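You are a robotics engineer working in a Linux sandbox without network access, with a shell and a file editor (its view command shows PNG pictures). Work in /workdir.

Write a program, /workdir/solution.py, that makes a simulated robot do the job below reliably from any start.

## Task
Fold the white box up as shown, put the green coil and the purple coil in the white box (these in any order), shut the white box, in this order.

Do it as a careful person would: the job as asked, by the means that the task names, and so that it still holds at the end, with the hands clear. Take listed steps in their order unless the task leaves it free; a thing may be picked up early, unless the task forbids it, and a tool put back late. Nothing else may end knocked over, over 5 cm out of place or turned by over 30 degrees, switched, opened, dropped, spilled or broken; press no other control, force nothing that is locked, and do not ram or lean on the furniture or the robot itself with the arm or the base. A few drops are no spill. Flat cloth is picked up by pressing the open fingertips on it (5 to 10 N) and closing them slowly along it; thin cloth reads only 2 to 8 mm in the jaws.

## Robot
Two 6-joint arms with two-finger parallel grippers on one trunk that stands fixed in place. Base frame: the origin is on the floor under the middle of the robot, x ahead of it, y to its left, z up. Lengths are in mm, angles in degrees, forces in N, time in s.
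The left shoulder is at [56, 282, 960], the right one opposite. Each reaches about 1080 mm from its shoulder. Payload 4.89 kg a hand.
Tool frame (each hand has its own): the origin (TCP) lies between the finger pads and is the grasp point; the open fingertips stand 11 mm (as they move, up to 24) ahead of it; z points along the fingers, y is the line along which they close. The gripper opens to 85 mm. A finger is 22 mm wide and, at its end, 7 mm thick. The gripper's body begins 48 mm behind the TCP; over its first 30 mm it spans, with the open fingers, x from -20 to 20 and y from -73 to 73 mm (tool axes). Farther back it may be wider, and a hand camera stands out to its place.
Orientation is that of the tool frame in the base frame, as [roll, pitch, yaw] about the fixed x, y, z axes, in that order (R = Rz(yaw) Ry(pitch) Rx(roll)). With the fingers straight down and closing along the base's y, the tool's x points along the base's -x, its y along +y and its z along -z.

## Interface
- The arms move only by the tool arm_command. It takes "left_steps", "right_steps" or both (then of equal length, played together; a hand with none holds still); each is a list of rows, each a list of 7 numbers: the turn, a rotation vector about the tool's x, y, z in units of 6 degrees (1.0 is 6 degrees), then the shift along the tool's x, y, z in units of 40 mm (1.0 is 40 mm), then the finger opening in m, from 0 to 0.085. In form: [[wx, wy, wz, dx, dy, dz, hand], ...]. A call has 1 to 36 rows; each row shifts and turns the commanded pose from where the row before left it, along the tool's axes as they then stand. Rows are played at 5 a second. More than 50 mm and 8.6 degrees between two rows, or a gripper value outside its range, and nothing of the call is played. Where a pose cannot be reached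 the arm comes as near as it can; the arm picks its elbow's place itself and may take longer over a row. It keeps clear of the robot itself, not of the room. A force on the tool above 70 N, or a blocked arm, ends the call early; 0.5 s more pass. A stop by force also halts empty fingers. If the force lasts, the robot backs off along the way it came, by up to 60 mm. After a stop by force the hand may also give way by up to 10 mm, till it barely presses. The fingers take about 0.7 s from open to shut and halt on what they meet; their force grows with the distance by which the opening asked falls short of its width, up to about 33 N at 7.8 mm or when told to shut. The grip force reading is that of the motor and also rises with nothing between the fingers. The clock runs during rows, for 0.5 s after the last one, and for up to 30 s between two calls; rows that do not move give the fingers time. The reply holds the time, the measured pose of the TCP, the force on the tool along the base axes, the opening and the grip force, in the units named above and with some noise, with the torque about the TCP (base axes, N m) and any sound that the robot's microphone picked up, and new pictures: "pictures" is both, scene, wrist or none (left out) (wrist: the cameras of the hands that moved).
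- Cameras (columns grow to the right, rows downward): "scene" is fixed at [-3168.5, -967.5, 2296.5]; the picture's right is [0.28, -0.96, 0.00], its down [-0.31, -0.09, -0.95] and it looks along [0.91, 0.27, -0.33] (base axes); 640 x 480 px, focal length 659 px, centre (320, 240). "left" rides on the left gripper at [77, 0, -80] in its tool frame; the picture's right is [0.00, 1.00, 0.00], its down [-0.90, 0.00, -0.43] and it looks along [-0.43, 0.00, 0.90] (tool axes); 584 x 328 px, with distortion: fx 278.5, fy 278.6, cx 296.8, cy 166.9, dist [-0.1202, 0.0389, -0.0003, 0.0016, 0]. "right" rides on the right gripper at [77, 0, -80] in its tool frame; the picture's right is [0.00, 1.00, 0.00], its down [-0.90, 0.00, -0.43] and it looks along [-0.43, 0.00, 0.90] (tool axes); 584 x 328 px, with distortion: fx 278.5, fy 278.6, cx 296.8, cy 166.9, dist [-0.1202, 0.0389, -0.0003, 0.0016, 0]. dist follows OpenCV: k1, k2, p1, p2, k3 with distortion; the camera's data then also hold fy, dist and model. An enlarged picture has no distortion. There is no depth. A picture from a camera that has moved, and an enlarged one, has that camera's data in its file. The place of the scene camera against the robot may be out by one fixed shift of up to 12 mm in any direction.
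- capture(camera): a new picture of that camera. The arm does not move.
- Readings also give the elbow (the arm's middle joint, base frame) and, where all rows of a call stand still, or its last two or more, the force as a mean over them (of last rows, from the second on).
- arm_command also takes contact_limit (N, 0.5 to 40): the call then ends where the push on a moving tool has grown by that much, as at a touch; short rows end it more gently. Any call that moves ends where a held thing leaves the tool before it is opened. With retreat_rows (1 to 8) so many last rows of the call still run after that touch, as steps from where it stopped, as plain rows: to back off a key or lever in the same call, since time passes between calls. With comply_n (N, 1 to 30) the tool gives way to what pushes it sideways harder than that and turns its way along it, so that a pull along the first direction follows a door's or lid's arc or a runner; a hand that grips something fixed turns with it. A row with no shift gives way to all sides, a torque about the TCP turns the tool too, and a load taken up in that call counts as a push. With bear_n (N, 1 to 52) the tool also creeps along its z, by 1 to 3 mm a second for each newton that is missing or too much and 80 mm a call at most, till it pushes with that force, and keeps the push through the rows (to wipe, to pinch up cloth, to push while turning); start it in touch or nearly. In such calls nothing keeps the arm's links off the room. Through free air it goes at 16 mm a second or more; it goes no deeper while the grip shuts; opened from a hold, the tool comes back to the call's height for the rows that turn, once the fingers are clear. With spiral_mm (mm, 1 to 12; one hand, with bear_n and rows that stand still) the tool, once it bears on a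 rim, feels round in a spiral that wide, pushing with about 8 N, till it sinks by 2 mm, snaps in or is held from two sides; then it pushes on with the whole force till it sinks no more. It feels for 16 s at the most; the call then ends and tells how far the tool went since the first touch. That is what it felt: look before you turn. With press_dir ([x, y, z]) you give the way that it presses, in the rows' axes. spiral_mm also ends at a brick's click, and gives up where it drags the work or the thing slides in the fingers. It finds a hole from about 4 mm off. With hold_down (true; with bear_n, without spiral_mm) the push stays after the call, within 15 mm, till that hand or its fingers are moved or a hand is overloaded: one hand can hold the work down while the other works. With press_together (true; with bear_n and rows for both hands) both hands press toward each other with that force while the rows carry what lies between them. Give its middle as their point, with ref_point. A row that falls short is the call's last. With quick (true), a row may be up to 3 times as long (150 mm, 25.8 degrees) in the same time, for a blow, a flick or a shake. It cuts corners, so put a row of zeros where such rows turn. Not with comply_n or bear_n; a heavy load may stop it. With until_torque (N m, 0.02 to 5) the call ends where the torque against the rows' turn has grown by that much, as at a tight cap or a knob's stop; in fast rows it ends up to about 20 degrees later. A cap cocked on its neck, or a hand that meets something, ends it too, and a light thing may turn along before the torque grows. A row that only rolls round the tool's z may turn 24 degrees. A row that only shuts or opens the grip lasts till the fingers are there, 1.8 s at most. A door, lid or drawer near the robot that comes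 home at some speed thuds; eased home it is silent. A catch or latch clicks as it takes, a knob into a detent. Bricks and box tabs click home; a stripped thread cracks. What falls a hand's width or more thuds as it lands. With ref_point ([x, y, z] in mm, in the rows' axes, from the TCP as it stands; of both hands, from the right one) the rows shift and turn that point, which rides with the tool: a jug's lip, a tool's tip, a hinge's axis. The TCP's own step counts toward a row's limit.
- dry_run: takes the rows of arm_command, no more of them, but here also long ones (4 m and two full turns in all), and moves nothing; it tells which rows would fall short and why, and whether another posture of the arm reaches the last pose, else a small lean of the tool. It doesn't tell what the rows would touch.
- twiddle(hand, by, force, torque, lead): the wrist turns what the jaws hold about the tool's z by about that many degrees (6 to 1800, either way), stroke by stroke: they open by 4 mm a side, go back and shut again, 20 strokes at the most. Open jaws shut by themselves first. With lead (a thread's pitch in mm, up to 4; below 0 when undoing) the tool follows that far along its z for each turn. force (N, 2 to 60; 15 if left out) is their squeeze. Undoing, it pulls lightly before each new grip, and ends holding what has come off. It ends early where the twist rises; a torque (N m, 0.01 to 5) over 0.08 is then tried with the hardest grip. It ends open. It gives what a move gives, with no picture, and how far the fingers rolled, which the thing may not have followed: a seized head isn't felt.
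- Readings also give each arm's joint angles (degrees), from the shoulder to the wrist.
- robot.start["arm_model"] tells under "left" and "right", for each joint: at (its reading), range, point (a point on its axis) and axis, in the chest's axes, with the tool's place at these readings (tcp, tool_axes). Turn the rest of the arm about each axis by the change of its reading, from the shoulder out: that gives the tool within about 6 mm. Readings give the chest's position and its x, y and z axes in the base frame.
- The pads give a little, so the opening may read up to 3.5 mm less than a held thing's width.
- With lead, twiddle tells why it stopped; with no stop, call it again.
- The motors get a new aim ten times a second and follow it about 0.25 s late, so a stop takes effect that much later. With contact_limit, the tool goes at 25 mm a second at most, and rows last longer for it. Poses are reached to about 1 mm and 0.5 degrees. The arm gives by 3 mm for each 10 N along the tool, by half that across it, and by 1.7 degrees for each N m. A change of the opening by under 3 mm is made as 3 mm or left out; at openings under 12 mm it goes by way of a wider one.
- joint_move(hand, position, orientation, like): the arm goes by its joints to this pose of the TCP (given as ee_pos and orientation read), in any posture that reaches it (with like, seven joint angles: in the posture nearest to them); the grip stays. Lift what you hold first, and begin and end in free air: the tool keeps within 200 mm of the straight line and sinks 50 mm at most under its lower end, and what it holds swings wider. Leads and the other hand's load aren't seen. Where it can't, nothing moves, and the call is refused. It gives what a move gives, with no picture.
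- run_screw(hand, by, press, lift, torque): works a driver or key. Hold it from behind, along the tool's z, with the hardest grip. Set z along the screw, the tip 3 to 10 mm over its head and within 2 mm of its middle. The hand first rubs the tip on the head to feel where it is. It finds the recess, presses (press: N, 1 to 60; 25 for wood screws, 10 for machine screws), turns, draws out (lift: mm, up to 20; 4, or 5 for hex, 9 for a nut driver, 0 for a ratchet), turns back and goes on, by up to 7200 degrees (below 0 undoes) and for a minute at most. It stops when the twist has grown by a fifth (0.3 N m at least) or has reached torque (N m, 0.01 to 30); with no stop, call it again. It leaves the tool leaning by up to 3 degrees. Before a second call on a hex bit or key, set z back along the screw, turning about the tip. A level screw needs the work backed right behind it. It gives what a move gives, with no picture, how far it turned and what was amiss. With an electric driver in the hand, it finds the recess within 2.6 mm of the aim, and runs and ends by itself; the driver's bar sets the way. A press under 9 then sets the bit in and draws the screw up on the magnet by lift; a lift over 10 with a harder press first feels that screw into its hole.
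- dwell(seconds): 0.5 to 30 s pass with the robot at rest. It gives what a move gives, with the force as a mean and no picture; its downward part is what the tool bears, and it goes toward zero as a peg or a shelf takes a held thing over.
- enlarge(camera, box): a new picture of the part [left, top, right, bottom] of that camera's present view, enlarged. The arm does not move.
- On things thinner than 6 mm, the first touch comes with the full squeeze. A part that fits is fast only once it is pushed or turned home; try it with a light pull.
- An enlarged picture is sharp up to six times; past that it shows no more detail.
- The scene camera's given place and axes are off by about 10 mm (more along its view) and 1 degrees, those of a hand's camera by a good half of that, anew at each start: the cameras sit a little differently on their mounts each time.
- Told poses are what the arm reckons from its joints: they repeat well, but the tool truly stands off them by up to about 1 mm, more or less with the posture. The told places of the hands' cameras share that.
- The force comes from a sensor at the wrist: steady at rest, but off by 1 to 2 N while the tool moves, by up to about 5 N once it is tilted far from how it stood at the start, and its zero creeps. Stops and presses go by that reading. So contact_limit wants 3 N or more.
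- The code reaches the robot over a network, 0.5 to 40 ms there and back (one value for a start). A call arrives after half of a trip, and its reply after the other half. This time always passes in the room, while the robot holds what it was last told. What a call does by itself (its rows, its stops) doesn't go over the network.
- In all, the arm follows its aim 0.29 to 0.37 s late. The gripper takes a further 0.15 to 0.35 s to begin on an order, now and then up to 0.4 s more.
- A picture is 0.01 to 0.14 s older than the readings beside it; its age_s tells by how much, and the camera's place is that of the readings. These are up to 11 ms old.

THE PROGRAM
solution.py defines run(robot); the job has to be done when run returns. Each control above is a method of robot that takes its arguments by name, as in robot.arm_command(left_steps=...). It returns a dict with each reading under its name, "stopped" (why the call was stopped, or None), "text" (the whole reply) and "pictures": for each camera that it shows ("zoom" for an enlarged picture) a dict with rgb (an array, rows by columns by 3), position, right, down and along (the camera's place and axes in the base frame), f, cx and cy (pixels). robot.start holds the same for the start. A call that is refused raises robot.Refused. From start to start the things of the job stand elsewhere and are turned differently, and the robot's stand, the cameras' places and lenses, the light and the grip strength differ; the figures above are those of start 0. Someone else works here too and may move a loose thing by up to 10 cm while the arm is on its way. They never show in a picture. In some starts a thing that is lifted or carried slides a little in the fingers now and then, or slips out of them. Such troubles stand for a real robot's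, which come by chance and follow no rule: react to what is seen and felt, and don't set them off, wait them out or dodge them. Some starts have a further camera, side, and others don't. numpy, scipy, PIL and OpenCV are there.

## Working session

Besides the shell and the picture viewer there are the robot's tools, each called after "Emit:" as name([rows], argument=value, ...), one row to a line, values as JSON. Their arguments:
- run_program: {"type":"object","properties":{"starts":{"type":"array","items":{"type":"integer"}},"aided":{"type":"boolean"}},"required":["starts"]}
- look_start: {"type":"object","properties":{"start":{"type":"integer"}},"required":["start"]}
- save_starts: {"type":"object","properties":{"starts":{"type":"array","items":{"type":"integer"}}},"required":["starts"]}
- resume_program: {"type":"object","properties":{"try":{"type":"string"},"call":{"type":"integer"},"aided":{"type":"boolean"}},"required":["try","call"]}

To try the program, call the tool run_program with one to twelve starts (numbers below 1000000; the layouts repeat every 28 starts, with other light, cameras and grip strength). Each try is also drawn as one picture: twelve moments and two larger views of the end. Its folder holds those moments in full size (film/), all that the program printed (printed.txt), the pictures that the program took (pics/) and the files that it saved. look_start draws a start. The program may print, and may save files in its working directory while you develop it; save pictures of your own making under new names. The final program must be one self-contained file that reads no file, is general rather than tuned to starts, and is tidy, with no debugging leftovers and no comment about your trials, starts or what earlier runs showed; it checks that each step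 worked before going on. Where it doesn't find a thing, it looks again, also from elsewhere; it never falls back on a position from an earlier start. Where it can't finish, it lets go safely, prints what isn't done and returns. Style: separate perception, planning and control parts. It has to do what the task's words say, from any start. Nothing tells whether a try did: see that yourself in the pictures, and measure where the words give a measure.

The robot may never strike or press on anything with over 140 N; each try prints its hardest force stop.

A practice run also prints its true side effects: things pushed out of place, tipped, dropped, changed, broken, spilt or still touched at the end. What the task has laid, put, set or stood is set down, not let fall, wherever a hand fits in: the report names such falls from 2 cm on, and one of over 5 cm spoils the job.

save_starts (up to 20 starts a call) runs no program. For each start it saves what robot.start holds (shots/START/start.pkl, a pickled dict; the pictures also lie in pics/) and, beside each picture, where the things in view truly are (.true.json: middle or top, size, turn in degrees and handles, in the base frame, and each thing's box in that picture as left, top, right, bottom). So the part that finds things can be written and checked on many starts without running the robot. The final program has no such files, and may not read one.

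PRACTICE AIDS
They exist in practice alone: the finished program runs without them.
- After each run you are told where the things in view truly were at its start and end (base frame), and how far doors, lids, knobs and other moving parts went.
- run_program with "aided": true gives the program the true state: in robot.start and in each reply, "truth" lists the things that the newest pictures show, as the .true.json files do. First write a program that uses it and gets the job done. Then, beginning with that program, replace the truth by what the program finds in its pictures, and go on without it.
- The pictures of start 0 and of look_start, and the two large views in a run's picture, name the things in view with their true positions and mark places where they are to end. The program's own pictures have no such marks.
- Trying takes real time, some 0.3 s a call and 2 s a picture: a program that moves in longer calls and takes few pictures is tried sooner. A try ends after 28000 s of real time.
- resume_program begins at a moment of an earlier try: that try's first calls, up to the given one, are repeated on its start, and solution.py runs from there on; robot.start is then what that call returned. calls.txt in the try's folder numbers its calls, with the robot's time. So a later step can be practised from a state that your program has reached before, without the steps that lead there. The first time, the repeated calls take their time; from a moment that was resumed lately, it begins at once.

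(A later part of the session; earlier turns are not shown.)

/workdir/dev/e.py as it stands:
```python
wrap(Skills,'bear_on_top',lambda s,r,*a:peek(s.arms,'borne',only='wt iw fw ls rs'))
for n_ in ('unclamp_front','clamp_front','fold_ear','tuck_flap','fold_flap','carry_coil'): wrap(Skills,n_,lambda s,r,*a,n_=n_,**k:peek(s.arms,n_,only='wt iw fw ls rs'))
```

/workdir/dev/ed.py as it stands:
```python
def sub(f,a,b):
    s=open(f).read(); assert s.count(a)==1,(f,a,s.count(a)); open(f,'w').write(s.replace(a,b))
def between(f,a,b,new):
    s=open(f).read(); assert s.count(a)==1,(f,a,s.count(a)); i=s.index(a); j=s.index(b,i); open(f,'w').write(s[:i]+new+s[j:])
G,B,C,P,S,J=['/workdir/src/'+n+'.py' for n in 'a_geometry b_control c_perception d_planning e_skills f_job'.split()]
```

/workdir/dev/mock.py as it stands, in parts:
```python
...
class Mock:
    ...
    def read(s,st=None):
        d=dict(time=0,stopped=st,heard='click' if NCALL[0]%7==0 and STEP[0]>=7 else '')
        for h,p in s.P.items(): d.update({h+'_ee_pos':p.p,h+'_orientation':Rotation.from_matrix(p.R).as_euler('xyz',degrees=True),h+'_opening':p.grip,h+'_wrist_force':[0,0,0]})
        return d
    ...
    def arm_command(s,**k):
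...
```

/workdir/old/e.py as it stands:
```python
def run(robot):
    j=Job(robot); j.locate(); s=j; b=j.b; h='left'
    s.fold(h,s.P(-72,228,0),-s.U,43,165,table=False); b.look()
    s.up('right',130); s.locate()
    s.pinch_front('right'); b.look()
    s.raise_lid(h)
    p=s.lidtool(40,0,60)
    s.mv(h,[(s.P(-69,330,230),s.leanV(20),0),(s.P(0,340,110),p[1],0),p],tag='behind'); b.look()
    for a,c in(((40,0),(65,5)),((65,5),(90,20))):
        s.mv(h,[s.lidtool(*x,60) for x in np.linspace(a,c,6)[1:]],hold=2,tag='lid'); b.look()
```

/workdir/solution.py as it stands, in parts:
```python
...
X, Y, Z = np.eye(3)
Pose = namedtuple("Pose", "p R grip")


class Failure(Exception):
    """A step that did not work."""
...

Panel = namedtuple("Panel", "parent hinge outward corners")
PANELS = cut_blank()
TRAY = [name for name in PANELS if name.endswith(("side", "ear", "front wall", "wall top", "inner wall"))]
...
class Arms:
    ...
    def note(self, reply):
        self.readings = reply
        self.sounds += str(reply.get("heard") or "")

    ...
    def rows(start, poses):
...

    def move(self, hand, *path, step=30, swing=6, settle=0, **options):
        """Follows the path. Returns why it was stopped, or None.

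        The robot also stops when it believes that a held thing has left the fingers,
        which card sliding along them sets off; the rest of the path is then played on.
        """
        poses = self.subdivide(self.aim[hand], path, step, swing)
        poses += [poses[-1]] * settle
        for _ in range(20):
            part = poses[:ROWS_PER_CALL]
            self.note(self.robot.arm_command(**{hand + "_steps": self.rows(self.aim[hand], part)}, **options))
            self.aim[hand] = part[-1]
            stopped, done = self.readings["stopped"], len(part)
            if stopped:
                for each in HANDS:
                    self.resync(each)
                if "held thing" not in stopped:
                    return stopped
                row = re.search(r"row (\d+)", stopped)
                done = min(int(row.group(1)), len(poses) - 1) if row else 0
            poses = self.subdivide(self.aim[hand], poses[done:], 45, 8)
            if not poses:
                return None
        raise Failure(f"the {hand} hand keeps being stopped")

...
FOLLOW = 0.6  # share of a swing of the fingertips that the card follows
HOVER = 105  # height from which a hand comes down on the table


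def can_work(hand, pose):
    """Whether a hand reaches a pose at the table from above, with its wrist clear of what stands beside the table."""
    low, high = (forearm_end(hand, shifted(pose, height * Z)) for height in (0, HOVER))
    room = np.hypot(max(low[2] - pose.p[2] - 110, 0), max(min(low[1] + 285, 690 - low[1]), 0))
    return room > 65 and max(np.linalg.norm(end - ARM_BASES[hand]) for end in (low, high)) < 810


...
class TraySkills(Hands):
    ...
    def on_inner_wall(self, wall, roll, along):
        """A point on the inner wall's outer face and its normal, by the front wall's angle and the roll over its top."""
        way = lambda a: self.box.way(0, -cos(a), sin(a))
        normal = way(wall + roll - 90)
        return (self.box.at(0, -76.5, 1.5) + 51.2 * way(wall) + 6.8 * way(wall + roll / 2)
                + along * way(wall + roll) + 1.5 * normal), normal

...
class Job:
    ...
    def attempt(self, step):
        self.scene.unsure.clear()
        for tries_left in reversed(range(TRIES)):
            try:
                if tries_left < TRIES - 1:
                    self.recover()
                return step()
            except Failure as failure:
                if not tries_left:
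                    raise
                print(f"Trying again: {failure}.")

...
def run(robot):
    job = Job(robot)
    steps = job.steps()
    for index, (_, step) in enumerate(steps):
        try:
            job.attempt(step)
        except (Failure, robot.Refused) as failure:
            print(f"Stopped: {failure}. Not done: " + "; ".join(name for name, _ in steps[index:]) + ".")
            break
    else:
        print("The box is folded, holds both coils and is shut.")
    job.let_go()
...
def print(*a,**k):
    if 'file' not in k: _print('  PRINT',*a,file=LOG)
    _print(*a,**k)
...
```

```bash
cd /workdir && grep -E "LOOK|bear_on_top|click|PRINT|STEP|roll_front|lock_front.* R " $(ls -d runs/* | tail -1)/log.txt | cut -c1-150
```

```text
== STEP 7 roll and lock the front wall call 195
roll_front:1005 #208 t=485 R p[620.7,35.0,790.7] e[0.0,0.4,2.1] F[0.1,-3.4,2.1] o38.5 | oF[-2.2,1.3,19.3]  
roll_front:1005 #209 t=487 R p[620.7,34.5,789.2] e[0.1,0.6,1.8] F[-0.5,-2.3,0.7] o27.4 | oF[-2.1,1.4,19.3]  
roll_front:1005 #210 t=489 R p[620.7,34.6,788.7] e[0.1,1.4,2.4] F[1.8,1.4,1.8] o21.1 | oF[-2.0,1.1,19.3]  
roll_front:1005 #211 t=492 R p[620.9,35.0,788.0] e[0.4,2.4,2.4] F[2.4,5.6,1.4] o18.1 | oF[-2.1,0.3,19.3]  
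lock_front:1024 #212 t=494 R p[620.5,36.1,787.9] e[-0.0,3.5,2.3] F[0.5,2.8,0.6] o20.7 | oF[-2.0,-0.1,19.2]  
lock_front:1025 #214 t=498 R p[602.6,34.7,789.9] e[0.9,0.9,1.2] F[2.8,3.9,3.5] o20.0 | oF[-1.2,-1.4,18.8]  
lock_front:1028 #215 t=500 R p[602.2,34.3,789.9] e[0.5,0.5,1.2] F[3.0,2.8,4.5] o15.9 | oF[-1.2,-1.6,18.8]  
lock_front:1031 #216 t=503 R p[602.1,34.9,790.0] e[0.4,1.1,1.3] F[1.3,-0.1,0.8] o18.1 | oF[-1.2,-1.4,18.9]  
lock_front:1028 #217 t=504 R p[602.3,34.0,790.1] e[0.6,0.2,1.4] F[-0.0,-1.8,1.0] o15.5 | oF[-1.1,-1.3,18.8]  
lock_front:1031 #218 t=506 R p[602.4,34.8,790.2] e[0.7,1.0,1.5] F[-0.0,-0.7,1.2] o18.1 | oF[-1.0,-1.2,18.7]  
lock_front:1028 #219 t=509 R p[602.3,33.6,790.8] e[0.6,-0.2,2.1] F[0.8,-1.5,0.5] o15.5 | oF[-1.0,-1.1,18.7]  
lock_front:1031 #220 t=511 R p[601.5,35.0,790.7] e[-0.2,1.2,2.0] F[1.7,-0.7,1.5] o18.1 | oF[-0.9,-1.0,18.7]  
bear_on_top:1018 #225 t=518 L p[684.1,31.9,823.1] e[0.4,0.2,0.6] F[0.5,0.0,0.3] o0.0 | oF[0.4,-2.7,0.0]  
bear_on_top:1018 #226 t=520 L p[684.1,31.9,822.6] e[0.3,0.2,6.1] F[-2.4,1.7,12.0] o0.0 | oF[1.2,-2.8,0.0]  
bear_on_top:1018 #227 t=521 L p[683.6,32.0,822.2] e[1.4,-0.8,11.7] F[0.0,0.8,20.8] o0.0 | oF[1.7,-3.0,-0.0]  
bear_on_top:1018 #228 t=523 L p[683.5,32.1,822.1] e[2.3,-1.5,17.6] F[-0.8,2.4,32.5] o0.0 | oF[2.1,-3.6,-0.0]  
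bear_on_top:1018 #229 t=524 L p[683.5,32.7,821.8] e[3.2,-2.0,21.4] F[1.3,0.8,40.0] o0.0 | oF[2.1,-4.9,-0.0]  
  LOOK borne 656,100,742 y-4 t0 wt31 iw131 fw90 ls92 rs92
lock_front:1035 #231 t=526 R p[601.5,33.6,790.8] e[0.2,-0.9,0.1] F[1.9,-6.6,-0.0] o15.5 | oF[1.3,1.3,40.0]  
bear_on_top:1018 #233 t=528 L p[684.2,35.2,818.4] e[4.6,-0.4,24.0] F[0.3,4.8,49.7] o0.0 | oF[1.6,-4.2,0.2]  
bear_on_top:1018 #234 t=530 L p[684.2,35.4,818.2] e[5.5,-2.0,29.8] F[-2.7,1.6,61.0] o0.0 | oF[1.7,-4.0,-0.3]  
bear_on_top:1018 #235 t=531 L p[684.1,35.4,818.2] e[6.3,-2.6,31.1] F[-0.5,1.4,62.5] o0.0 | oF[1.5,-4.0,-0.6]  
  LOOK borne 657,101,742 y-4 t0 wt75 iw96 fw89 ls88 rs88
lock_front:1028 #238 t=535 R p[601.9,32.8,790.3] e[0.1,0.1,-0.4] F[0.3,-2.3,0.1] o9.2 | oF[0.6,0.5,-0.3]  
bear_on_top:1018 #242 t=539 L p[671.1,32.5,823.2] e[0.4,-0.2,0.7] F[0.9,0.7,0.1] o0.0 | oF[0.2,-2.3,-0.4]  
bear_on_top:1018 #243 t=541 L p[671.1,32.6,820.3] e[0.1,-0.3,3.8] F[-0.5,0.5,5.7] o0.0 | oF[0.6,-2.4,-0.4]  
bear_on_top:1018 #244 t=543 L p[671.0,32.7,820.0] e[1.2,-0.9,9.5] F[-0.2,-0.7,17.6] o0.0 | oF[1.3,-2.1,-0.5]  
bear_on_top:1018 #245 t=544 L p[671.0,32.8,819.2] e[2.3,-1.3,14.7] F[-0.0,-0.6,27.9] o0.0 | oF[1.8,-1.9,-0.5]  
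bear_on_top:1018 #246 t=546 L p[671.0,33.3,818.0] e[3.3,-1.3,19.5] F[-1.1,2.0,37.7] o0.0 | oF[2.2,-2.0,-0.4]  click, click
bear_on_top:1018 #247 t=547 L p[670.9,33.5,817.8] e[3.8,-1.8,21.2] F[0.5,0.7,40.7] o0.0 | oF[2.2,-1.9,-0.4]  
  LOOK borne 657,103,742 y-4 t0 wt83 iw98 fw90 ls89 rs89
lock_front:1035 #249 t=549 R p[601.3,32.7,790.6] e[-0.5,0.0,-0.1] F[0.6,-2.0,-0.8] o14.1 | oF[1.0,1.8,39.6]  
bear_on_top:1018 #250 t=551 L p[671.1,34.1,816.9] e[4.5,-2.1,24.8] F[-0.9,1.8,47.0] o0.0 | oF[0.2,-2.1,-0.4]  
bear_on_top:1018 #251 t=552 L p[671.1,34.3,816.8] e[4.9,-2.5,26.0] F[-1.1,-0.6,48.8] o0.0 | oF[0.2,-2.1,-0.4]  
  LOOK borne 657,102,742 y-4 t0 wt91 iw89 fw90 ls89 rs89
  LOOK unclamp_front 656,103,742 y-4 t0 wt90 iw89 fw89 ls89 rs89
```

```bash
cd /workdir && : > dev/e.py && cp -r src old/src_v6 && python3 - <<'E'
exec(open('dev/ed.py').read())
sub(G,'''Panel = namedtuple("Panel", "parent hinge outward corners")
PANELS''','''PANELS''')
sub(G,'''Pose = namedtuple("Pose", "p R grip")
''','''Pose = namedtuple("Pose", "p R grip")
Panel = namedtuple("Panel", "parent hinge outward corners")
''')
sub(B,'''    def move(self, hand, *path, step=30''','''    def play(self, hand, poses, options):
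        try:
            self.note(self.robot.arm_command(**{hand + "_steps": self.rows(self.aim[hand], poses)}, **options))
        except self.robot.Refused as refusal:
            raise Failure(f"a move of the {hand} hand was refused: {refusal}") from refusal
        self.aim[hand] = poses[-1]

    def move(self, hand, *path, step=30''')
sub(B,'''            self.note(self.robot.arm_command(**{hand + "_steps": self.rows(self.aim[hand], part)}, **options))
            self.aim[hand] = part[-1]
''','''            self.play(hand, part, options)
''')
sub(J,'except (Failure, robot.Refused) as failure:','except Failure as failure:')
sub(P,'''HOVER = 105  # height from which a hand comes down on the table
''','''HOVER = 105  # height from which a hand comes down on the table
FREE_Y = (-285, 690)  # the span between the cartons on the right and the wall on the left
''')
sub(P,'max(min(low[1] + 285, 690 - low[1]), 0))','max(min(low[1] - FREE_Y[0], FREE_Y[1] - low[1]), 0))')
for f in (B,C,P,S,J):
    s=open(f).read().lstrip('\n'); open(f,'w').write('\n\n'+s)
E
cat src/*.py > solution.py && python3 -m py_compile solution.py && wc -l solution.py && awk 'length>120{print FILENAME": "FNR": "length}' solution.py; python3 -m pyflakes solution.py 2>&1 | head; python3 - <<'E'
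import re,ast
s=open('/workdir/solution.py').read(); t=ast.parse(s)
names=set()
for n in ast.walk(t):
    if isinstance(n,(ast.FunctionDef,ast.ClassDef)): names.add(n.name)
    if isinstance(n,ast.Name) and isinstance(n.ctx,ast.Store): names.add(n.id)
    if isinstance(n,ast.arg): names.add(n.arg)
    if isinstance(n,ast.Attribute) and isinstance(n.ctx,ast.Store): names.add(n.attr)
print([n for n in names if len(re.findall(r'\b%s\b'%n,s))<2])
for f in ast.walk(t):
    if isinstance(f,ast.FunctionDef):
        st={n.id for n in ast.walk(f) if isinstance(n,ast.Name) and isinstance(n.ctx,ast.Store)}|{a.arg for a in f.args.args}
        ld={n.id for n in ast.walk(f) if isinstance(n,ast.Name) and isinstance(n.ctx,ast.Load)}
        if st-ld-{'_','self'}: print(f.name,st-ld)
print(re.findall(r'.*(?:truth|start \d|trial[s ]|open\(|debug|TODO).*',s))
E
grep -n "^# ---" -B2 solution.py | head -30
```

```text
1602 solution.py
solution.py: 951: 121
python3.13: No module named pyflakes
['run']
[]
15-from scipy.spatial.transform import Rotation
16-
17:# ---------------------------------------------------------------- geometry
--
196-
197-
198:# ----------------------------------------------------------------- control
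--
328-
329-
330:# -------------------------------------------------------------- perception
--
626-
627-
628:# ---------------------------------------------------------------- planning
--
766-
767-
768:# ------------------------------------------------------------------ skills
--
1209-
1210-
1211:# --------------------------------------------------------------------- job
```

```bash
cd /workdir && sed -n 951p solution.py && python3 - <<'E'
exec(open('dev/ed.py').read())
sub(S,'''"""A point on the inner wall's outer face and its normal, by the front wall's angle and the roll over its top."""''','''"""A point on the inner wall's outer face and its normal, by the front wall's angle and the roll over it."""''')
E
cat src/*.py > solution.py && python3 -m py_compile solution.py && awk 'length>120' solution.py; cp solution.py old/final_1.py
```

```text
        """A point on the inner wall's outer face and its normal, by the front wall's angle and the roll over its top."""
```

Emit:
run_program(starts=[1001,2140,3303,4417,5566,6021,7790,8128,9354,10444])

```text
start 1001: the program ran to its end; ended at 996 s after 407 calls; force stops 0; side effects: none; picture: runs/067_start1001/film.png
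truly, at the start (base frame, mm): white box middle [761.0, 146.0, 741.0], turned 1.0 degrees; coil middle [916.0, -33.0, 752.0], turned 117.0 degrees; white box inside top [761.0, 148.0, 743.0], turned 1.0 degrees; coil middle [789.0, -116.0, 752.0], turned 45.0 degrees; white box left back ear middle [657.0, 246.0, 741.0], turned to 0.0 degrees (shut 90.0, open 0.0); white box left lid wing middle [666.0, 347.0, 741.0], turned to 0.0 degrees (shut 90.0, open 0.0); white box left side middle [659.0, 144.0, 741.0], turned to -0.0 degrees (shut 90.0, open 0.0); white box lid middle [757.0, 346.0, 741.0], turned to 0.0 degrees (shut 90.0, open 0.0); white box back wall middle [759.0, 249.0, 741.0], turned to -0.0 degrees (shut 90.0, open 0.0); white box lid flap middle [755.0, 438.0, 741.0], turned to 0.0 degrees (shut 90.0, open 0.0); white box left front ear middle [661.0, 42.0, 741.0], turned to -0.0 degrees (shut 90.0, open 0.0)
truly, at the end (base frame, mm): coil middle [702.0, 108.0, 755.0], turned 116.0 degrees; carton middle [690.0, -550.0, 744.0], turned -88.0 degrees; white box back wall middle [732.0, 181.0, 767.0], turned to 87.6 degrees (shut 90.0, open 0.0); white box left lid wing middle [662.0, 107.0, 775.0], turned to 96.7 degrees (shut 90.0, open 0.0); white box left side middle [655.0, 104.0, 767.0], turned to 90.5 degrees (shut 90.0, open 0.0); white box lid middle [732.0, 110.0, 795.0], turned to 90.7 degrees (shut 90.0, open 0.0)
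truly, parts that move: white box left back ear turns from 90 (shut) to 0 (open) degrees: 0 at the start, -27.9 to 161.5 on the way, 91.8 at the end; white box left lid wing turns from 90 (shut) to 0 (open) degrees: 0 at the start, -0.8 to 162.7 on the way, 96.7 at the end; white box left side turns from 90 (shut) to 0 (open) degrees: -0 at the start, -0 to 146.6 on the way, 90.5 at the end; white box lid turns from 90 (shut) to 0 (open) degrees: 0 at the start, -0.2 to 90.7 on the way, 90.7 at the end; white box back wall turns from 90 (shut) to 0 (open) degrees: -0 at the start, -0.1 to 90.7 on the way, 87.6 at the end; white box lid flap turns from 90 (shut) to 0 (open) degrees: 0 at the start, 0 to 119.5 on the way, 88.7 at the end; white box left front ear turns from 90 (shut) to 0 (open) degrees: -0 at the start, -27.9 to 162.8 on the way, 89.6 at the end; white box right side turns from 90 (shut) to 0 (open) degrees: -0 at the start, -0 to 145.1 on the way, 90.5 at the end
The box is folded, holds both coils and is shut.

start 2140: the program ran to its end; ended at 1037 s after 423 calls; force stops 0; side effects: none; picture: runs/067_start2140/film.png
truly, at the start (base frame, mm): white box middle [825.0, 111.0, 741.0], turned -14.0 degrees; coil middle [928.0, -156.0, 752.0], turned -109.0 degrees; white box inside top [825.0, 113.0, 743.0], turned -14.0 degrees; coil middle [1050.0, -70.0, 752.0], turned -17.0 degrees; white box left back ear middle [751.0, 235.0, 741.0], turned to 0.0 degrees (shut 90.0, open 0.0); white box left side middle [726.0, 137.0, 741.0], turned to -0.0 degrees (shut 90.0, open 0.0); white box left lid wing middle [787.0, 330.0, 741.0], turned to 0.0 degrees (shut 90.0, open 0.0); white box back wall middle [850.0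, 210.0, 741.0], turned to -0.0 degrees (shut 90.0, open 0.0); white box left front ear middle [700.0, 38.0, 741.0], turned to -0.0 degrees (shut 90.0, open 0.0); white box lid middle [874.0, 304.0, 741.0], turned to 0.0 degrees (shut 90.0, open 0.0); white box front wall middle [799.0, 12.0, 741.0], turned to -0.0 degrees (shut 90.0, open 0.0); white box wall top middle [792.0, -16.0, 741.0], turned to -0.0 degrees (shut 90.0, open 0.0); white box right back ear middle [949.0, 184.0, 741.0], turned to 0.0 degrees (shut 90.0, open 0.0); white box lid flap middle [897.0, 394.0, 741.0], turned to 0.0 degrees (shut 90.0, open 0.0); white box right side middle [924.0, 86.0, 741.0], turned to -0.0 degrees (shut 90.0, open 0.0); white box inner wall middle [785.0, -43.0, 741.0], turned to 0.0 degrees (shut 90.0, open 0.0)
truly, at the end (base frame, mm): carton middle [740.0, -550.0, 744.0], turned -88.0 degrees; white box back wall middle [784.0, 178.0, 767.0], turned to 87.6 degrees (shut 90.0, open 0.0); white box left lid wing middle [710.0, 108.0, 774.0], turned to 96.1 degrees (shut 90.0, open 0.0); white box left side middle [703.0, 105.0, 767.0], turned to 90.9 degrees (shut 90.0, open 0.0)
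truly, parts that move: white box left back ear turns from 90 (shut) to 0 (open) degrees: 0 at the start, -32.4 to 163.2 on the way, 91.9 at the end; white box left side turns from 90 (shut) to 0 (open) degrees: -0 at the start, -0.8 to 147.8 on the way, 90.9 at the end; white box left lid wing turns from 90 (shut) to 0 (open) degrees: 0 at the start, -0.9 to 161.6 on the way, 96.1 at the end; white box back wall turns from 90 (shut) to 0 (open) degrees: -0 at the start, -0.2 to 90.7 on the way, 87.6 at the end; white box left front ear turns from 90 (shut) to 0 (open) degrees: -0 at the start, -32.5 to 162.2 on the way, 89.6 at the end; white box lid turns from 90 (shut) to 0 (open) degrees: 0 at the start, -0.3 to 91.6 on the way, 91.5 at the end; white box front wall turns from 90 (shut) to 0 (open) degrees: -0 at the start, -0 to 92.9 on the way, 89.4 at the end; white box wall top turns from 90 (shut) to 0 (open) degrees: -0 at the start, -1.3 to 94.9 on the way, 90.3 at the end
The box is folded, holds both coils and is shut.

start 3303: the program ran to its end; ended at 1003 s after 418 calls; force stops 0; side effects: none; picture: runs/067_start3303/film.png
truly, at the start (base frame, mm): white box middle [820.0, 145.0, 741.0], turned -4.0 degrees; coil middle [653.0, 23.0, 752.0], turned 57.0 degrees; white box inside top [820.0, 147.0, 743.0], turned -4.0 degrees; coil middle [681.0, -73.0, 752.0], turned -87.0 degrees; white box left back ear middle [725.0, 254.0, 741.0], turned to 0.0 degrees (shut 90.0, open 0.0); white box left lid wing middle [743.0, 354.0, 741.0], turned to 0.0 degrees (shut 90.0, open 0.0); white box left side middle [718.0, 152.0, 741.0], turned to -0.0 degrees (shut 90.0, open 0.0); white box back wall middle [827.0, 247.0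, 741.0], turned to -0.0 degrees (shut 90.0, open 0.0); white box lid middle [834.0, 344.0, 741.0], turned to 0.0 degrees (shut 90.0, open 0.0); white box left front ear middle [712.0, 50.0, 741.0], turned to -0.0 degrees (shut 90.0, open 0.0); white box lid flap middle [840.0, 436.0, 741.0], turned to 0.0 degrees (shut 90.0, open 0.0); white box inner wall middle [809.0, -14.0, 741.0], turned to 0.0 degrees (shut 90.0, open 0.0); white box right lid wing middle [925.0, 341.0, 741.0], turned to 0.0 degrees (shut 90.0, open 0.0); white box right back ear middle [929.0, 240.0, 741.0], turned to 0.0 degrees (shut 90.0, open 0.0); white box wall top middle [811.0, 15.0, 741.0], turned to -0.0 degrees (shut 90.0, open 0.0); white box front wall middle [813.0, 43.0, 741.0], turned to -0.0 degrees (shut 90.0, open 0.0)
truly, at the end (base frame, mm): carton middle [640.0, -500.0, 744.0], turned -88.0 degrees; white box back wall middle [690.0, 178.0, 767.0], turned to 87.6 degrees (shut 90.0, open 0.0); white box left lid wing middle [614.0, 110.0, 774.0], turned to 96.2 degrees (shut 90.0, open 0.0); white box left side middle [607.0, 107.0, 767.0], turned to 90.0 degrees (shut 90.0, open 0.0); white box lid middle [684.0, 107.0, 793.0], turned to 92.0 degrees (shut 90.0, open 0.0)
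truly, parts that move: white box left back ear turns from 90 (shut) to 0 (open) degrees: 0 at the start, -35.4 to 162.5 on the way, 91.2 at the end; white box left lid wing turns from 90 (shut) to 0 (open) degrees: 0 at the start, 0 to 161.9 on the way, 96.2 at the end; white box left side turns from 90 (shut) to 0 (open) degrees: -0 at the start, -0.8 to 148.5 on the way, 90 at the end; white box back wall turns from 90 (shut) to 0 (open) degrees: -0 at the start, -0.1 to 90.6 on the way, 87.6 at the end; white box lid turns from 90 (shut) to 0 (open) degrees: 0 at the start, -0.1 to 92 on the way, 92 at the end; white box left front ear turns from 90 (shut) to 0 (open) degrees: -0 at the start, -35.5 to 161.9 on the way, 89.6 at the end; white box lid flap turns from 90 (shut) to 0 (open) degrees: 0 at the start, 0 to 121.9 on the way, 87.6 at the end; white box inner wall turns from 90 (shut) to 0 (open) degrees: 0 at the start, 0 to 111.5 on the way, 90.5 at the end
The box is folded, holds both coils and is shut.

start 4417: the program ran to its end; ended at 1040 s after 443 calls; force stops 0; side effects: none; picture: runs/067_start4417/film.png
truly, at the start (base frame, mm): white box middle [761.0, 146.0, 741.0], turned 1.0 degrees; coil middle [916.0, -33.0, 752.0], turned 117.0 degrees; white box inside top [761.0, 148.0, 743.0], turned 1.0 degrees; coil middle [789.0, -116.0, 752.0], turned 45.0 degrees; white box left lid wing middle [666.0, 347.0, 741.0], turned to 0.0 degrees (shut 90.0, open 0.0); white box left back ear middle [657.0, 246.0, 741.0], turned to 0.0 degrees (shut 90.0, open 0.0); white box lid middle [757.0, 346.0, 741.0], turned to 0.0 degrees (shut 90.0, open 0.0); white box back wall middle [759.0, 249.0, 741.0], turned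 to -0.0 degrees (shut 90.0, open 0.0); white box left side middle [659.0, 144.0, 741.0], turned to -0.0 degrees (shut 90.0, open 0.0); white box lid flap middle [755.0, 438.0, 741.0], turned to 0.0 degrees (shut 90.0, open 0.0); white box inner wall middle [764.0, -13.0, 741.0], turned to 0.0 degrees (shut 90.0, open 0.0); white box left front ear middle [661.0, 42.0, 741.0], turned to -0.0 degrees (shut 90.0, open 0.0); white box right lid wing middle [848.0, 351.0, 741.0], turned to 0.0 degrees (shut 90.0, open 0.0); white box wall top middle [764.0, 15.0, 741.0], turned to -0.0 degrees (shut 90.0, open 0.0); white box front wall middle [763.0, 44.0, 741.0], turned to -0.0 degrees (shut 90.0, open 0.0); white box right back ear middle [861.0, 250.0, 741.0], turned to 0.0 degrees (shut 90.0, open 0.0)
truly, at the end (base frame, mm): white box middle [731.0, 104.0, 741.0], turned 0.0 degrees; carton middle [690.0, -550.0, 744.0], turned -88.0 degrees; white box back wall middle [732.0, 182.0, 767.0], turned to 87.5 degrees (shut 90.0, open 0.0); white box left lid wing middle [661.0, 108.0, 774.0], turned to 96.2 degrees (shut 90.0, open 0.0); white box left side middle [654.0, 104.0, 767.0], turned to 89.5 degrees (shut 90.0, open 0.0); white box lid middle [731.0, 111.0, 793.0], turned to 91.8 degrees (shut 90.0, open 0.0)
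truly, parts that move: white box left lid wing turns from 90 (shut) to 0 (open) degrees: 0 at the start, -0.5 to 162.4 on the way, 96.2 at the end; white box left back ear turns from 90 (shut) to 0 (open) degrees: 0 at the start, -27.9 to 160 on the way, 89.4 at the end; white box lid turns from 90 (shut) to 0 (open) degrees: 0 at the start, -0.1 to 91.8 on the way, 91.8 at the end; white box back wall turns from 90 (shut) to 0 (open) degrees: -0 at the start, -0.2 to 90.7 on the way, 87.5 at the end; white box left side turns from 90 (shut) to 0 (open) degrees: -0 at the start, -0.7 to 146.7 on the way, 89.5 at the end; white box lid flap turns from 90 (shut) to 0 (open) degrees: 0 at the start, 0 to 119.9 on the way, 87.8 at the end; white box inner wall turns from 90 (shut) to 0 (open) degrees: 0 at the start, 0 to 118.9 on the way, 91.4 at the end; white box left front ear turns from 90 (shut) to 0 (open) degrees: -0 at the start, -27.9 to 161.8 on the way, 89.6 at the end
The box is folded, holds both coils and is shut.

start 5566: the program ran to its end; ended at 1005 s after 409 calls; force stops 0; side effects: none; picture: runs/067_start5566/film.png
truly, at the start (base frame, mm): white box middle [864.0, 292.0, 741.0], turned 2.0 degrees; coil middle [666.0, -72.0, 752.0], turned -109.0 degrees; white box inside top [864.0, 294.0, 743.0], turned 2.0 degrees; coil middle [907.0, -153.0, 752.0], turned 51.0 degrees; white box left back ear middle [758.0, 390.0, 741.0], turned to 0.0 degrees (shut 90.0, open 0.0); white box left side middle [762.0, 289.0, 741.0], turned to -0.0 degrees (shut 90.0, open 0.0); white box left lid wing middle [765.0, 491.0, 741.0], turned to 0.0 degrees (shut 90.0, open 0.0); white box left front ear middle [766.0, 186.0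, 741.0], turned to -0.0 degrees (shut 90.0, open 0.0); carton middle [640.0, -550.0, 744.0], turned -88.0 degrees; white box back wall middle [860.0, 395.0, 741.0], turned to -0.0 degrees (shut 90.0, open 0.0); white box lid middle [856.0, 492.0, 741.0], turned to 0.0 degrees (shut 90.0, open 0.0); white box lid flap middle [853.0, 584.0, 741.0], turned to 0.0 degrees (shut 90.0, open 0.0); white box front wall middle [868.0, 190.0, 741.0], turned to -0.0 degrees (shut 90.0, open 0.0)
truly, at the end (base frame, mm): white box middle [683.0, 101.0, 741.0], turned -1.0 degrees; coil middle [717.0, 102.0, 755.0], turned -110.0 degrees; white box inside top [683.0, 103.0, 743.0], turned -1.0 degrees; coil middle [650.0, 104.0, 755.0], turned 50.0 degrees; carton middle [640.0, -550.0, 744.0], turned -88.0 degrees; white box left back ear middle [637.0, 174.0, 767.0], turned to 93.1 degrees (shut 90.0, open 0.0); white box back wall middle [685.0, 178.0, 767.0], turned to 87.8 degrees (shut 90.0, open 0.0); white box right back ear middle [733.0, 172.0, 767.0], turned to 92.6 degrees (shut 90.0, open 0.0); white box left lid wing middle [613.0, 106.0, 774.0], turned to 95.4 degrees (shut 90.0, open 0.0); white box left side middle [607.0, 103.0, 767.0], turned to 90.7 degrees (shut 90.0, open 0.0); white box lid middle [683.0, 108.0, 793.0], turned to 91.7 degrees (shut 90.0, open 0.0)
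truly, parts that move: white box left back ear turns from 90 (shut) to 0 (open) degrees: 0 at the start, -30.4 to 159.7 on the way, 93.1 at the end; white box left side turns from 90 (shut) to 0 (open) degrees: -0 at the start, -0.1 to 147.4 on the way, 90.7 at the end; white box left lid wing turns from 90 (shut) to 0 (open) degrees: 0 at the start, 0 to 160.5 on the way, 95.4 at the end; white box left front ear turns from 90 (shut) to 0 (open) degrees: -0 at the start, -30.5 to 160.5 on the way, 89.6 at the end; white box back wall turns from 90 (shut) to 0 (open) degrees: -0 at the start, -0.1 to 90.7 on the way, 87.8 at the end; white box lid turns from 90 (shut) to 0 (open) degrees: 0 at the start, -0.2 to 91.7 on the way, 91.7 at the end; white box lid flap turns from 90 (shut) to 0 (open) degrees: 0 at the start, 0 to 120 on the way, 88 at the end; white box front wall turns from 90 (shut) to 0 (open) degrees: -0 at the start, -0 to 93.1 on the way, 89.4 at the end
The box is folded, holds both coils and is shut.

start 6021: the program ran to its end; ended at 1330 s after 528 calls; force stops 0; side effects: none; picture: runs/067_start6021/film.png
truly, at the start (base frame, mm): white box middle [746.0, 245.0, 741.0], turned -179.0 degrees; coil middle [734.0, -219.0, 752.0], turned 153.0 degrees; white box inside top [746.0, 243.0, 743.0], turned -179.0 degrees; coil middle [919.0, -205.0, 752.0], turned -82.0 degrees; white box lid flap middle [751.0, -47.0, 741.0], turned to 0.0 degrees (shut 90.0, open 0.0); white box right lid wing middle [658.0, 41.0, 741.0], turned to 0.0 degrees (shut 90.0, open 0.0); white box right side middle [644.0, 243.0, 741.0], turned to -0.0 degrees (shut 90.0, open 0.0); white box right front ear middle [643.0, 346.0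, 741.0], turned to -0.0 degrees (shut 90.0, open 0.0); white box lid middle [749.0, 45.0, 741.0], turned to 0.0 degrees (shut 90.0, open 0.0); white box right back ear middle [646.0, 141.0, 741.0], turned to 0.0 degrees (shut 90.0, open 0.0); white box front wall middle [745.0, 347.0, 741.0], turned to -0.0 degrees (shut 90.0, open 0.0); white box left lid wing middle [841.0, 44.0, 741.0], turned to 0.0 degrees (shut 90.0, open 0.0); white box wall top middle [744.0, 376.0, 741.0], turned to -0.0 degrees (shut 90.0, open 0.0); white box back wall middle [748.0, 142.0, 741.0], turned to -0.0 degrees (shut 90.0, open 0.0); white box inner wall middle [744.0, 404.0, 741.0], turned to 0.0 degrees (shut 90.0, open 0.0)
truly, at the end (base frame, mm): white box middle [683.0, 103.0, 741.0], turned -3.0 degrees; coil middle [716.0, 103.0, 755.0], turned 149.0 degrees; white box inside top [683.0, 104.0, 743.0], turned -3.0 degrees; coil middle [653.0, 106.0, 755.0], turned -86.0 degrees; white box left back ear middle [639.0, 178.0, 767.0], turned to 92.3 degrees (shut 90.0, open 0.0); white box back wall middle [687.0, 180.0, 767.0], turned to 87.7 degrees (shut 90.0, open 0.0); carton middle [640.0, -600.0, 744.0], turned -88.0 degrees; white box right back ear middle [735.0, 172.0, 767.0], turned to 92.3 degrees (shut 90.0, open 0.0); white box left lid wing middle [613.0, 111.0, 773.0], turned to 97.1 degrees (shut 90.0, open 0.0); white box left side middle [607.0, 107.0, 767.0], turned to 90.6 degrees (shut 90.0, open 0.0); white box lid middle [683.0, 110.0, 793.0], turned to 92.2 degrees (shut 90.0, open 0.0)
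truly, parts that move: white box lid flap turns from 90 (shut) to 0 (open) degrees: 0 at the start, 0 to 119.6 on the way, 87.5 at the end; white box right lid wing turns from 90 (shut) to 0 (open) degrees: 0 at the start, 0 to 162.8 on the way, 96.8 at the end; white box right side turns from 90 (shut) to 0 (open) degrees: -0 at the start, -0 to 145.4 on the way, 90.6 at the end; white box right front ear turns from 90 (shut) to 0 (open) degrees: -0 at the start, -25.5 to 159.6 on the way, 89.6 at the end; white box lid turns from 90 (shut) to 0 (open) degrees: 0 at the start, 0 to 92.2 on the way, 92.2 at the end; white box right back ear turns from 90 (shut) to 0 (open) degrees: 0 at the start, -25.5 to 162.1 on the way, 92.3 at the end; white box front wall turns from 90 (shut) to 0 (open) degrees: -0 at the start, -0.4 to 92.9 on the way, 89.4 at the end; white box left lid wing turns from 90 (shut) to 0 (open) degrees: 0 at the start, -0.7 to 163.3 on the way, 97.1 at the end
The box is folded, holds both coils and is shut.

start 7790: the program ran to its end; ended at 1040 s after 437 calls; force stops 0; side effects: none; picture: runs/067_start7790/film.png
truly, at the start (base frame, mm): white box middle [815.0, 204.0, 741.0], turned 9.0 degrees; coil middle [1010.0, -76.0, 752.0], turned 175.0 degrees; white box inside top [815.0, 206.0, 743.0], turned 9.0 degrees; coil middle [904.0, -69.0, 752.0], turned 162.0 degrees; white box left back ear middle [699.0, 289.0, 741.0], turned to 0.0 degrees (shut 90.0, open 0.0); white box left lid wing middle [694.0, 390.0, 741.0], turned to 0.0 degrees (shut 90.0, open 0.0); white box left side middle [714.0, 188.0, 741.0], turned to -0.0 degrees (shut 90.0, open 0.0); white box lid middle [785.0, 401.0, 741.0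], turned to 0.0 degrees (shut 90.0, open 0.0); white box back wall middle [800.0, 305.0, 741.0], turned to -0.0 degrees (shut 90.0, open 0.0); white box lid flap middle [770.0, 492.0, 741.0], turned to 0.0 degrees (shut 90.0, open 0.0); white box left front ear middle [730.0, 87.0, 741.0], turned to -0.0 degrees (shut 90.0, open 0.0)
truly, at the end (base frame, mm): white box middle [683.0, 101.0, 741.0], turned -4.0 degrees; white box back wall middle [689.0, 178.0, 767.0], turned to 87.7 degrees (shut 90.0, open 0.0); carton middle [640.0, -600.0, 744.0], turned -88.0 degrees; white box left lid wing middle [614.0, 110.0, 773.0], turned to 97.6 degrees (shut 90.0, open 0.0); white box left side middle [607.0, 106.0, 767.0], turned to 89.6 degrees (shut 90.0, open 0.0); white box lid middle [684.0, 107.0, 793.0], turned to 92.2 degrees (shut 90.0, open 0.0)
truly, parts that move: white box left back ear turns from 90 (shut) to 0 (open) degrees: 0 at the start, -35.9 to 161.4 on the way, 91.2 at the end; white box left lid wing turns from 90 (shut) to 0 (open) degrees: 0 at the start, -0.3 to 164.2 on the way, 97.6 at the end; white box left side turns from 90 (shut) to 0 (open) degrees: -0 at the start, -0.3 to 148.6 on the way, 89.6 at the end; white box lid turns from 90 (shut) to 0 (open) degrees: 0 at the start, -0.1 to 92.3 on the way, 92.2 at the end; white box back wall turns from 90 (shut) to 0 (open) degrees: -0 at the start, -0.2 to 90.7 on the way, 87.7 at the end; white box lid flap turns from 90 (shut) to 0 (open) degrees: 0 at the start, 0 to 121.7 on the way, 87.5 at the end; white box left front ear turns from 90 (shut) to 0 (open) degrees: -0 at the start, -35.9 to 162.1 on the way, 89.6 at the end; white box right side turns from 90 (shut) to 0 (open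) degrees: -0 at the start, -0 to 145.7 on the way, 89.5 at the end
The box is folded, holds both coils and is shut.

start 8128: the program ran to its end; ended at 983 s after 413 calls; force stops 0; side effects: none; picture: runs/067_start8128/film.png
truly, at the start (base frame, mm): white box middle [793.0, 111.0, 741.0], turned 9.0 degrees; coil middle [853.0, -156.0, 752.0], turned -41.0 degrees; white box inside top [793.0, 112.0, 743.0], turned 9.0 degrees; coil middle [1040.0, -104.0, 752.0], turned -73.0 degrees; white box left back ear middle [677.0, 196.0, 741.0], turned to 0.0 degrees (shut 90.0, open 0.0); white box left lid wing middle [672.0, 297.0, 741.0], turned to 0.0 degrees (shut 90.0, open 0.0); white box left side middle [692.0, 95.0, 741.0], turned to -0.0 degrees (shut 90.0, open 0.0); white box back wall middle [778.0, 212.0, 741.0], turned to -0.0 degrees (shut 90.0, open 0.0); white box lid middle [763.0, 308.0, 741.0], turned to 0.0 degrees (shut 90.0, open 0.0); white box lid flap middle [748.0, 399.0, 741.0], turned to 0.0 degrees (shut 90.0, open 0.0); white box left front ear middle [708.0, -6.0, 741.0], turned to -0.0 degrees (shut 90.0, open 0.0); white box right lid wing middle [853.0, 325.0, 741.0], turned to 0.0 degrees (shut 90.0, open 0.0); white box inner wall middle [818.0, -47.0, 741.0], turned to 0.0 degrees (shut 90.0, open 0.0); white box right back ear middle [878.0, 227.0, 741.0], turned to 0.0 degrees (shut 90.0, open 0.0); white box front wall middle [809.0, 10.0, 741.0], turned to -0.0 degrees (shut 90.0, open 0.0); white box wall top middle [813.0, -19.0, 741.0], turned to -0.0 degrees (shut 90.0, open 0.0)
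truly, at the end (base frame, mm): white box middle [731.0, 98.0, 741.0], turned -3.0 degrees; white box back wall middle [734.0, 176.0, 767.0], turned to 87.6 degrees (shut 90.0, open 0.0); white box left lid wing middle [661.0, 105.0, 774.0], turned to 96.3 degrees (shut 90.0, open 0.0); white box left side middle [655.0, 102.0, 767.0], turned to 90.9 degrees (shut 90.0, open 0.0); carton middle [690.0, -650.0, 744.0], turned -88.0 degrees; white box lid middle [731.0, 105.0, 793.0], turned to 92.0 degrees (shut 90.0, open 0.0)
truly, parts that move: white box left back ear turns from 90 (shut) to 0 (open) degrees: 0 at the start, -29.3 to 162.3 on the way, 91.6 at the end; white box left lid wing turns from 90 (shut) to 0 (open) degrees: 0 at the start, -0.4 to 162 on the way, 96.3 at the end; white box left side turns from 90 (shut) to 0 (open) degrees: -0 at the start, -0.8 to 147.1 on the way, 90.9 at the end; white box back wall turns from 90 (shut) to 0 (open) degrees: -0 at the start, -0.2 to 90.6 on the way, 87.6 at the end; white box lid turns from 90 (shut) to 0 (open) degrees: 0 at the start, 0 to 92 on the way, 92 at the end; white box lid flap turns from 90 (shut) to 0 (open) degrees: 0 at the start, 0 to 121.6 on the way, 87.7 at the end; white box left front ear turns from 90 (shut) to 0 (open) degrees: -0 at the start, -29.3 to 161.8 on the way, 89.6 at the end; white box right lid wing turns from 90 (shut) to 0 (open) degrees: 0 at the start, 0 to 162.1 on the way, 96.3 at the end
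The box is folded, holds both coils and is shut.

start 9354: the program ran to its end; ended at 904 s after 364 calls; force stops 0; side effects: none; picture: runs/067_start9354/film.png
truly, at the start (base frame, mm): white box middle [804.0, 107.0, 741.0], turned -2.0 degrees; coil middle [717.0, -217.0, 752.0], turned 16.0 degrees; white box inside top [804.0, 109.0, 743.0], turned -2.0 degrees; coil middle [910.0, -164.0, 752.0], turned 82.0 degrees; white box left back ear middle [706.0, 212.0, 741.0], turned to 0.0 degrees (shut 90.0, open 0.0); white box left side middle [702.0, 111.0, 741.0], turned to -0.0 degrees (shut 90.0, open 0.0); white box left front ear middle [699.0, 8.0, 741.0], turned to -0.0 degrees (shut 90.0, open 0.0); white box left lid wing middle [720.0, 312.0, 741.0], turned to 0.0 degrees (shut 90.0, open 0.0); white box back wall middle [808.0, 209.0, 741.0], turned to -0.0 degrees (shut 90.0, open 0.0); white box lid middle [812.0, 306.0, 741.0], turned to 0.0 degrees (shut 90.0, open 0.0); white box front wall middle [801.0, 5.0, 741.0], turned to -0.0 degrees (shut 90.0, open 0.0); white box wall top middle [799.0, -24.0, 741.0], turned to -0.0 degrees (shut 90.0, open 0.0)
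truly, at the end (base frame, mm): white box back wall middle [686.0, 179.0, 767.0], turned to 87.6 degrees (shut 90.0, open 0.0); white box left lid wing middle [612.0, 109.0, 772.0], turned to 95.7 degrees (shut 90.0, open 0.0); white box left side middle [606.0, 105.0, 767.0], turned to 90.4 degrees (shut 90.0, open 0.0); white box lid middle [682.0, 109.0, 791.0], turned to 93.3 degrees (shut 90.0, open 0.0)
truly, parts that move: white box left back ear turns from 90 (shut) to 0 (open) degrees: 0 at the start, -28.1 to 161.4 on the way, 90.2 at the end; white box left side turns from 90 (shut) to 0 (open) degrees: -0 at the start, -0.6 to 146.9 on the way, 90.4 at the end; white box left front ear turns from 90 (shut) to 0 (open) degrees: -0 at the start, -28.1 to 162.5 on the way, 89.6 at the end; white box left lid wing turns from 90 (shut) to 0 (open) degrees: 0 at the start, -0.3 to 161.3 on the way, 95.7 at the end; white box back wall turns from 90 (shut) to 0 (open) degrees: -0 at the start, -0.1 to 90.6 on the way, 87.6 at the end; white box lid turns from 90 (shut) to 0 (open) degrees: 0 at the start, 0 to 93.3 on the way, 93.3 at the end; white box front wall turns from 90 (shut) to 0 (open) degrees: -0 at the start, -0.1 to 92.7 on the way, 89.4 at the end; white box wall top turns from 90 (shut) to 0 (open) degrees: -0 at the start, -1.2 to 93.9 on the way, 88.8 at the end
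The box is folded, holds both coils and is shut.

start 10444: the program ran to its end; ended at 1042 s after 429 calls; force stops 0; side effects: none; picture: runs/067_start10444/film.png
truly, at the start (base frame, mm): white box middle [750.0, 218.0, 741.0], turned 6.0 degrees; coil middle [665.0, -66.0, 752.0], turned 129.0 degrees; white box inside top [750.0, 220.0, 743.0], turned 6.0 degrees; coil middle [980.0, 9.0, 752.0], turned -8.0 degrees; white box left back ear middle [638.0, 309.0, 741.0], turned to 0.0 degrees (shut 90.0, open 0.0); white box left side middle [648.0, 208.0, 741.0], turned to -0.0 degrees (shut 90.0, open 0.0); white box left lid wing middle [639.0, 411.0, 741.0], turned to 0.0 degrees (shut 90.0, open 0.0); white box back wall middle [740.0, 320.0, 741.0], turned to -0.0 degrees (shut 90.0, open 0.0); white box lid middle [730.0, 416.0, 741.0], turned to 0.0 degrees (shut 90.0, open 0.0); white box left front ear middle [658.0, 106.0, 741.0], turned to -0.0 degrees (shut 90.0, open 0.0); white box right back ear middle [841.0, 330.0, 741.0], turned to 0.0 degrees (shut 90.0, open 0.0); white box lid flap middle [721.0, 508.0, 741.0], turned to 0.0 degrees (shut 90.0, open 0.0); white box right lid wing middle [821.0, 429.0, 741.0], turned to 0.0 degrees (shut 90.0, open 0.0); white box front wall middle [760.0, 116.0, 741.0], turned to -0.0 degrees (shut 90.0, open 0.0); white box right side middle [852.0, 228.0, 741.0], turned to -0.0 degrees (shut 90.0, open 0.0); white box wall top middle [763.0, 88.0, 741.0], turned to -0.0 degrees (shut 90.0, open 0.0)
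truly, at the end (base frame, mm): carton middle [640.0, -500.0, 744.0], turned -88.0 degrees; white box back wall middle [686.0, 185.0, 767.0], turned to 87.7 degrees (shut 90.0, open 0.0); white box left lid wing middle [614.0, 113.0, 773.0], turned to 97.0 degrees (shut 90.0, open 0.0); white box left side middle [607.0, 110.0, 767.0], turned to 90.2 degrees (shut 90.0, open 0.0); white box lid middle [684.0, 114.0, 793.0], turned to 92.1 degrees (shut 90.0, open 0.0)
truly, parts that move: white box left back ear turns from 90 (shut) to 0 (open) degrees: 0 at the start, -34.3 to 162.1 on the way, 91.4 at the end; white box left side turns from 90 (shut) to 0 (open) degrees: -0 at the start, -0.6 to 148.2 on the way, 90.2 at the end; white box left lid wing turns from 90 (shut) to 0 (open) degrees: 0 at the start, -1.1 to 163.1 on the way, 97 at the end; white box back wall turns from 90 (shut) to 0 (open) degrees: -0 at the start, -0.1 to 90.6 on the way, 87.7 at the end; white box lid turns from 90 (shut) to 0 (open) degrees: 0 at the start, -0.1 to 92.1 on the way, 92.1 at the end; white box left front ear turns from 90 (shut) to 0 (open) degrees: -0 at the start, -34.4 to 162.8 on the way, 89.6 at the end; white box right back ear turns from 90 (shut) to 0 (open) degrees: 0 at the start, -27.9 to 163.1 on the way, 91.8 at the end; white box lid flap turns from 90 (shut) to 0 (open) degrees: 0 at the start, 0 to 121.8 on the way, 87.6 at the end
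The box is folded, holds both coils and is shut.
```

```bash
cd /workdir && cat > dev/montage.py <<'E'
import glob,sys,cv2,numpy as np
tiles=[]
for d in sorted(glob.glob('/workdir/runs/%s_*'%sys.argv[1]),key=lambda s:int(s.split('start')[1])):
    P=sorted(glob.glob(d+'/pics/*_left.png'),key=lambda s:int(s.split('/')[-1].split('_')[0]))
    a,b=cv2.imread(P[-3]),cv2.imread(P[-1])
    cv2.putText(a,d.split('_')[-1],(100,28),0,.9,(0,255,255),2)
    tiles.append(np.hstack([a[:,90:500],b[:,90:500]]))
tiles+=[tiles[0]*0]*(len(tiles)%2)
cv2.imwrite('/workdir/pics/a.png',np.vstack([np.hstack(tiles[i:i+2]) for i in range(0,len(tiles),2)]))
E
python3 dev/montage.py 067; cat runs/067_*/printed.txt | sort | uniq -c
```

```text
     10 The box is folded, holds both coils and is shut.
```

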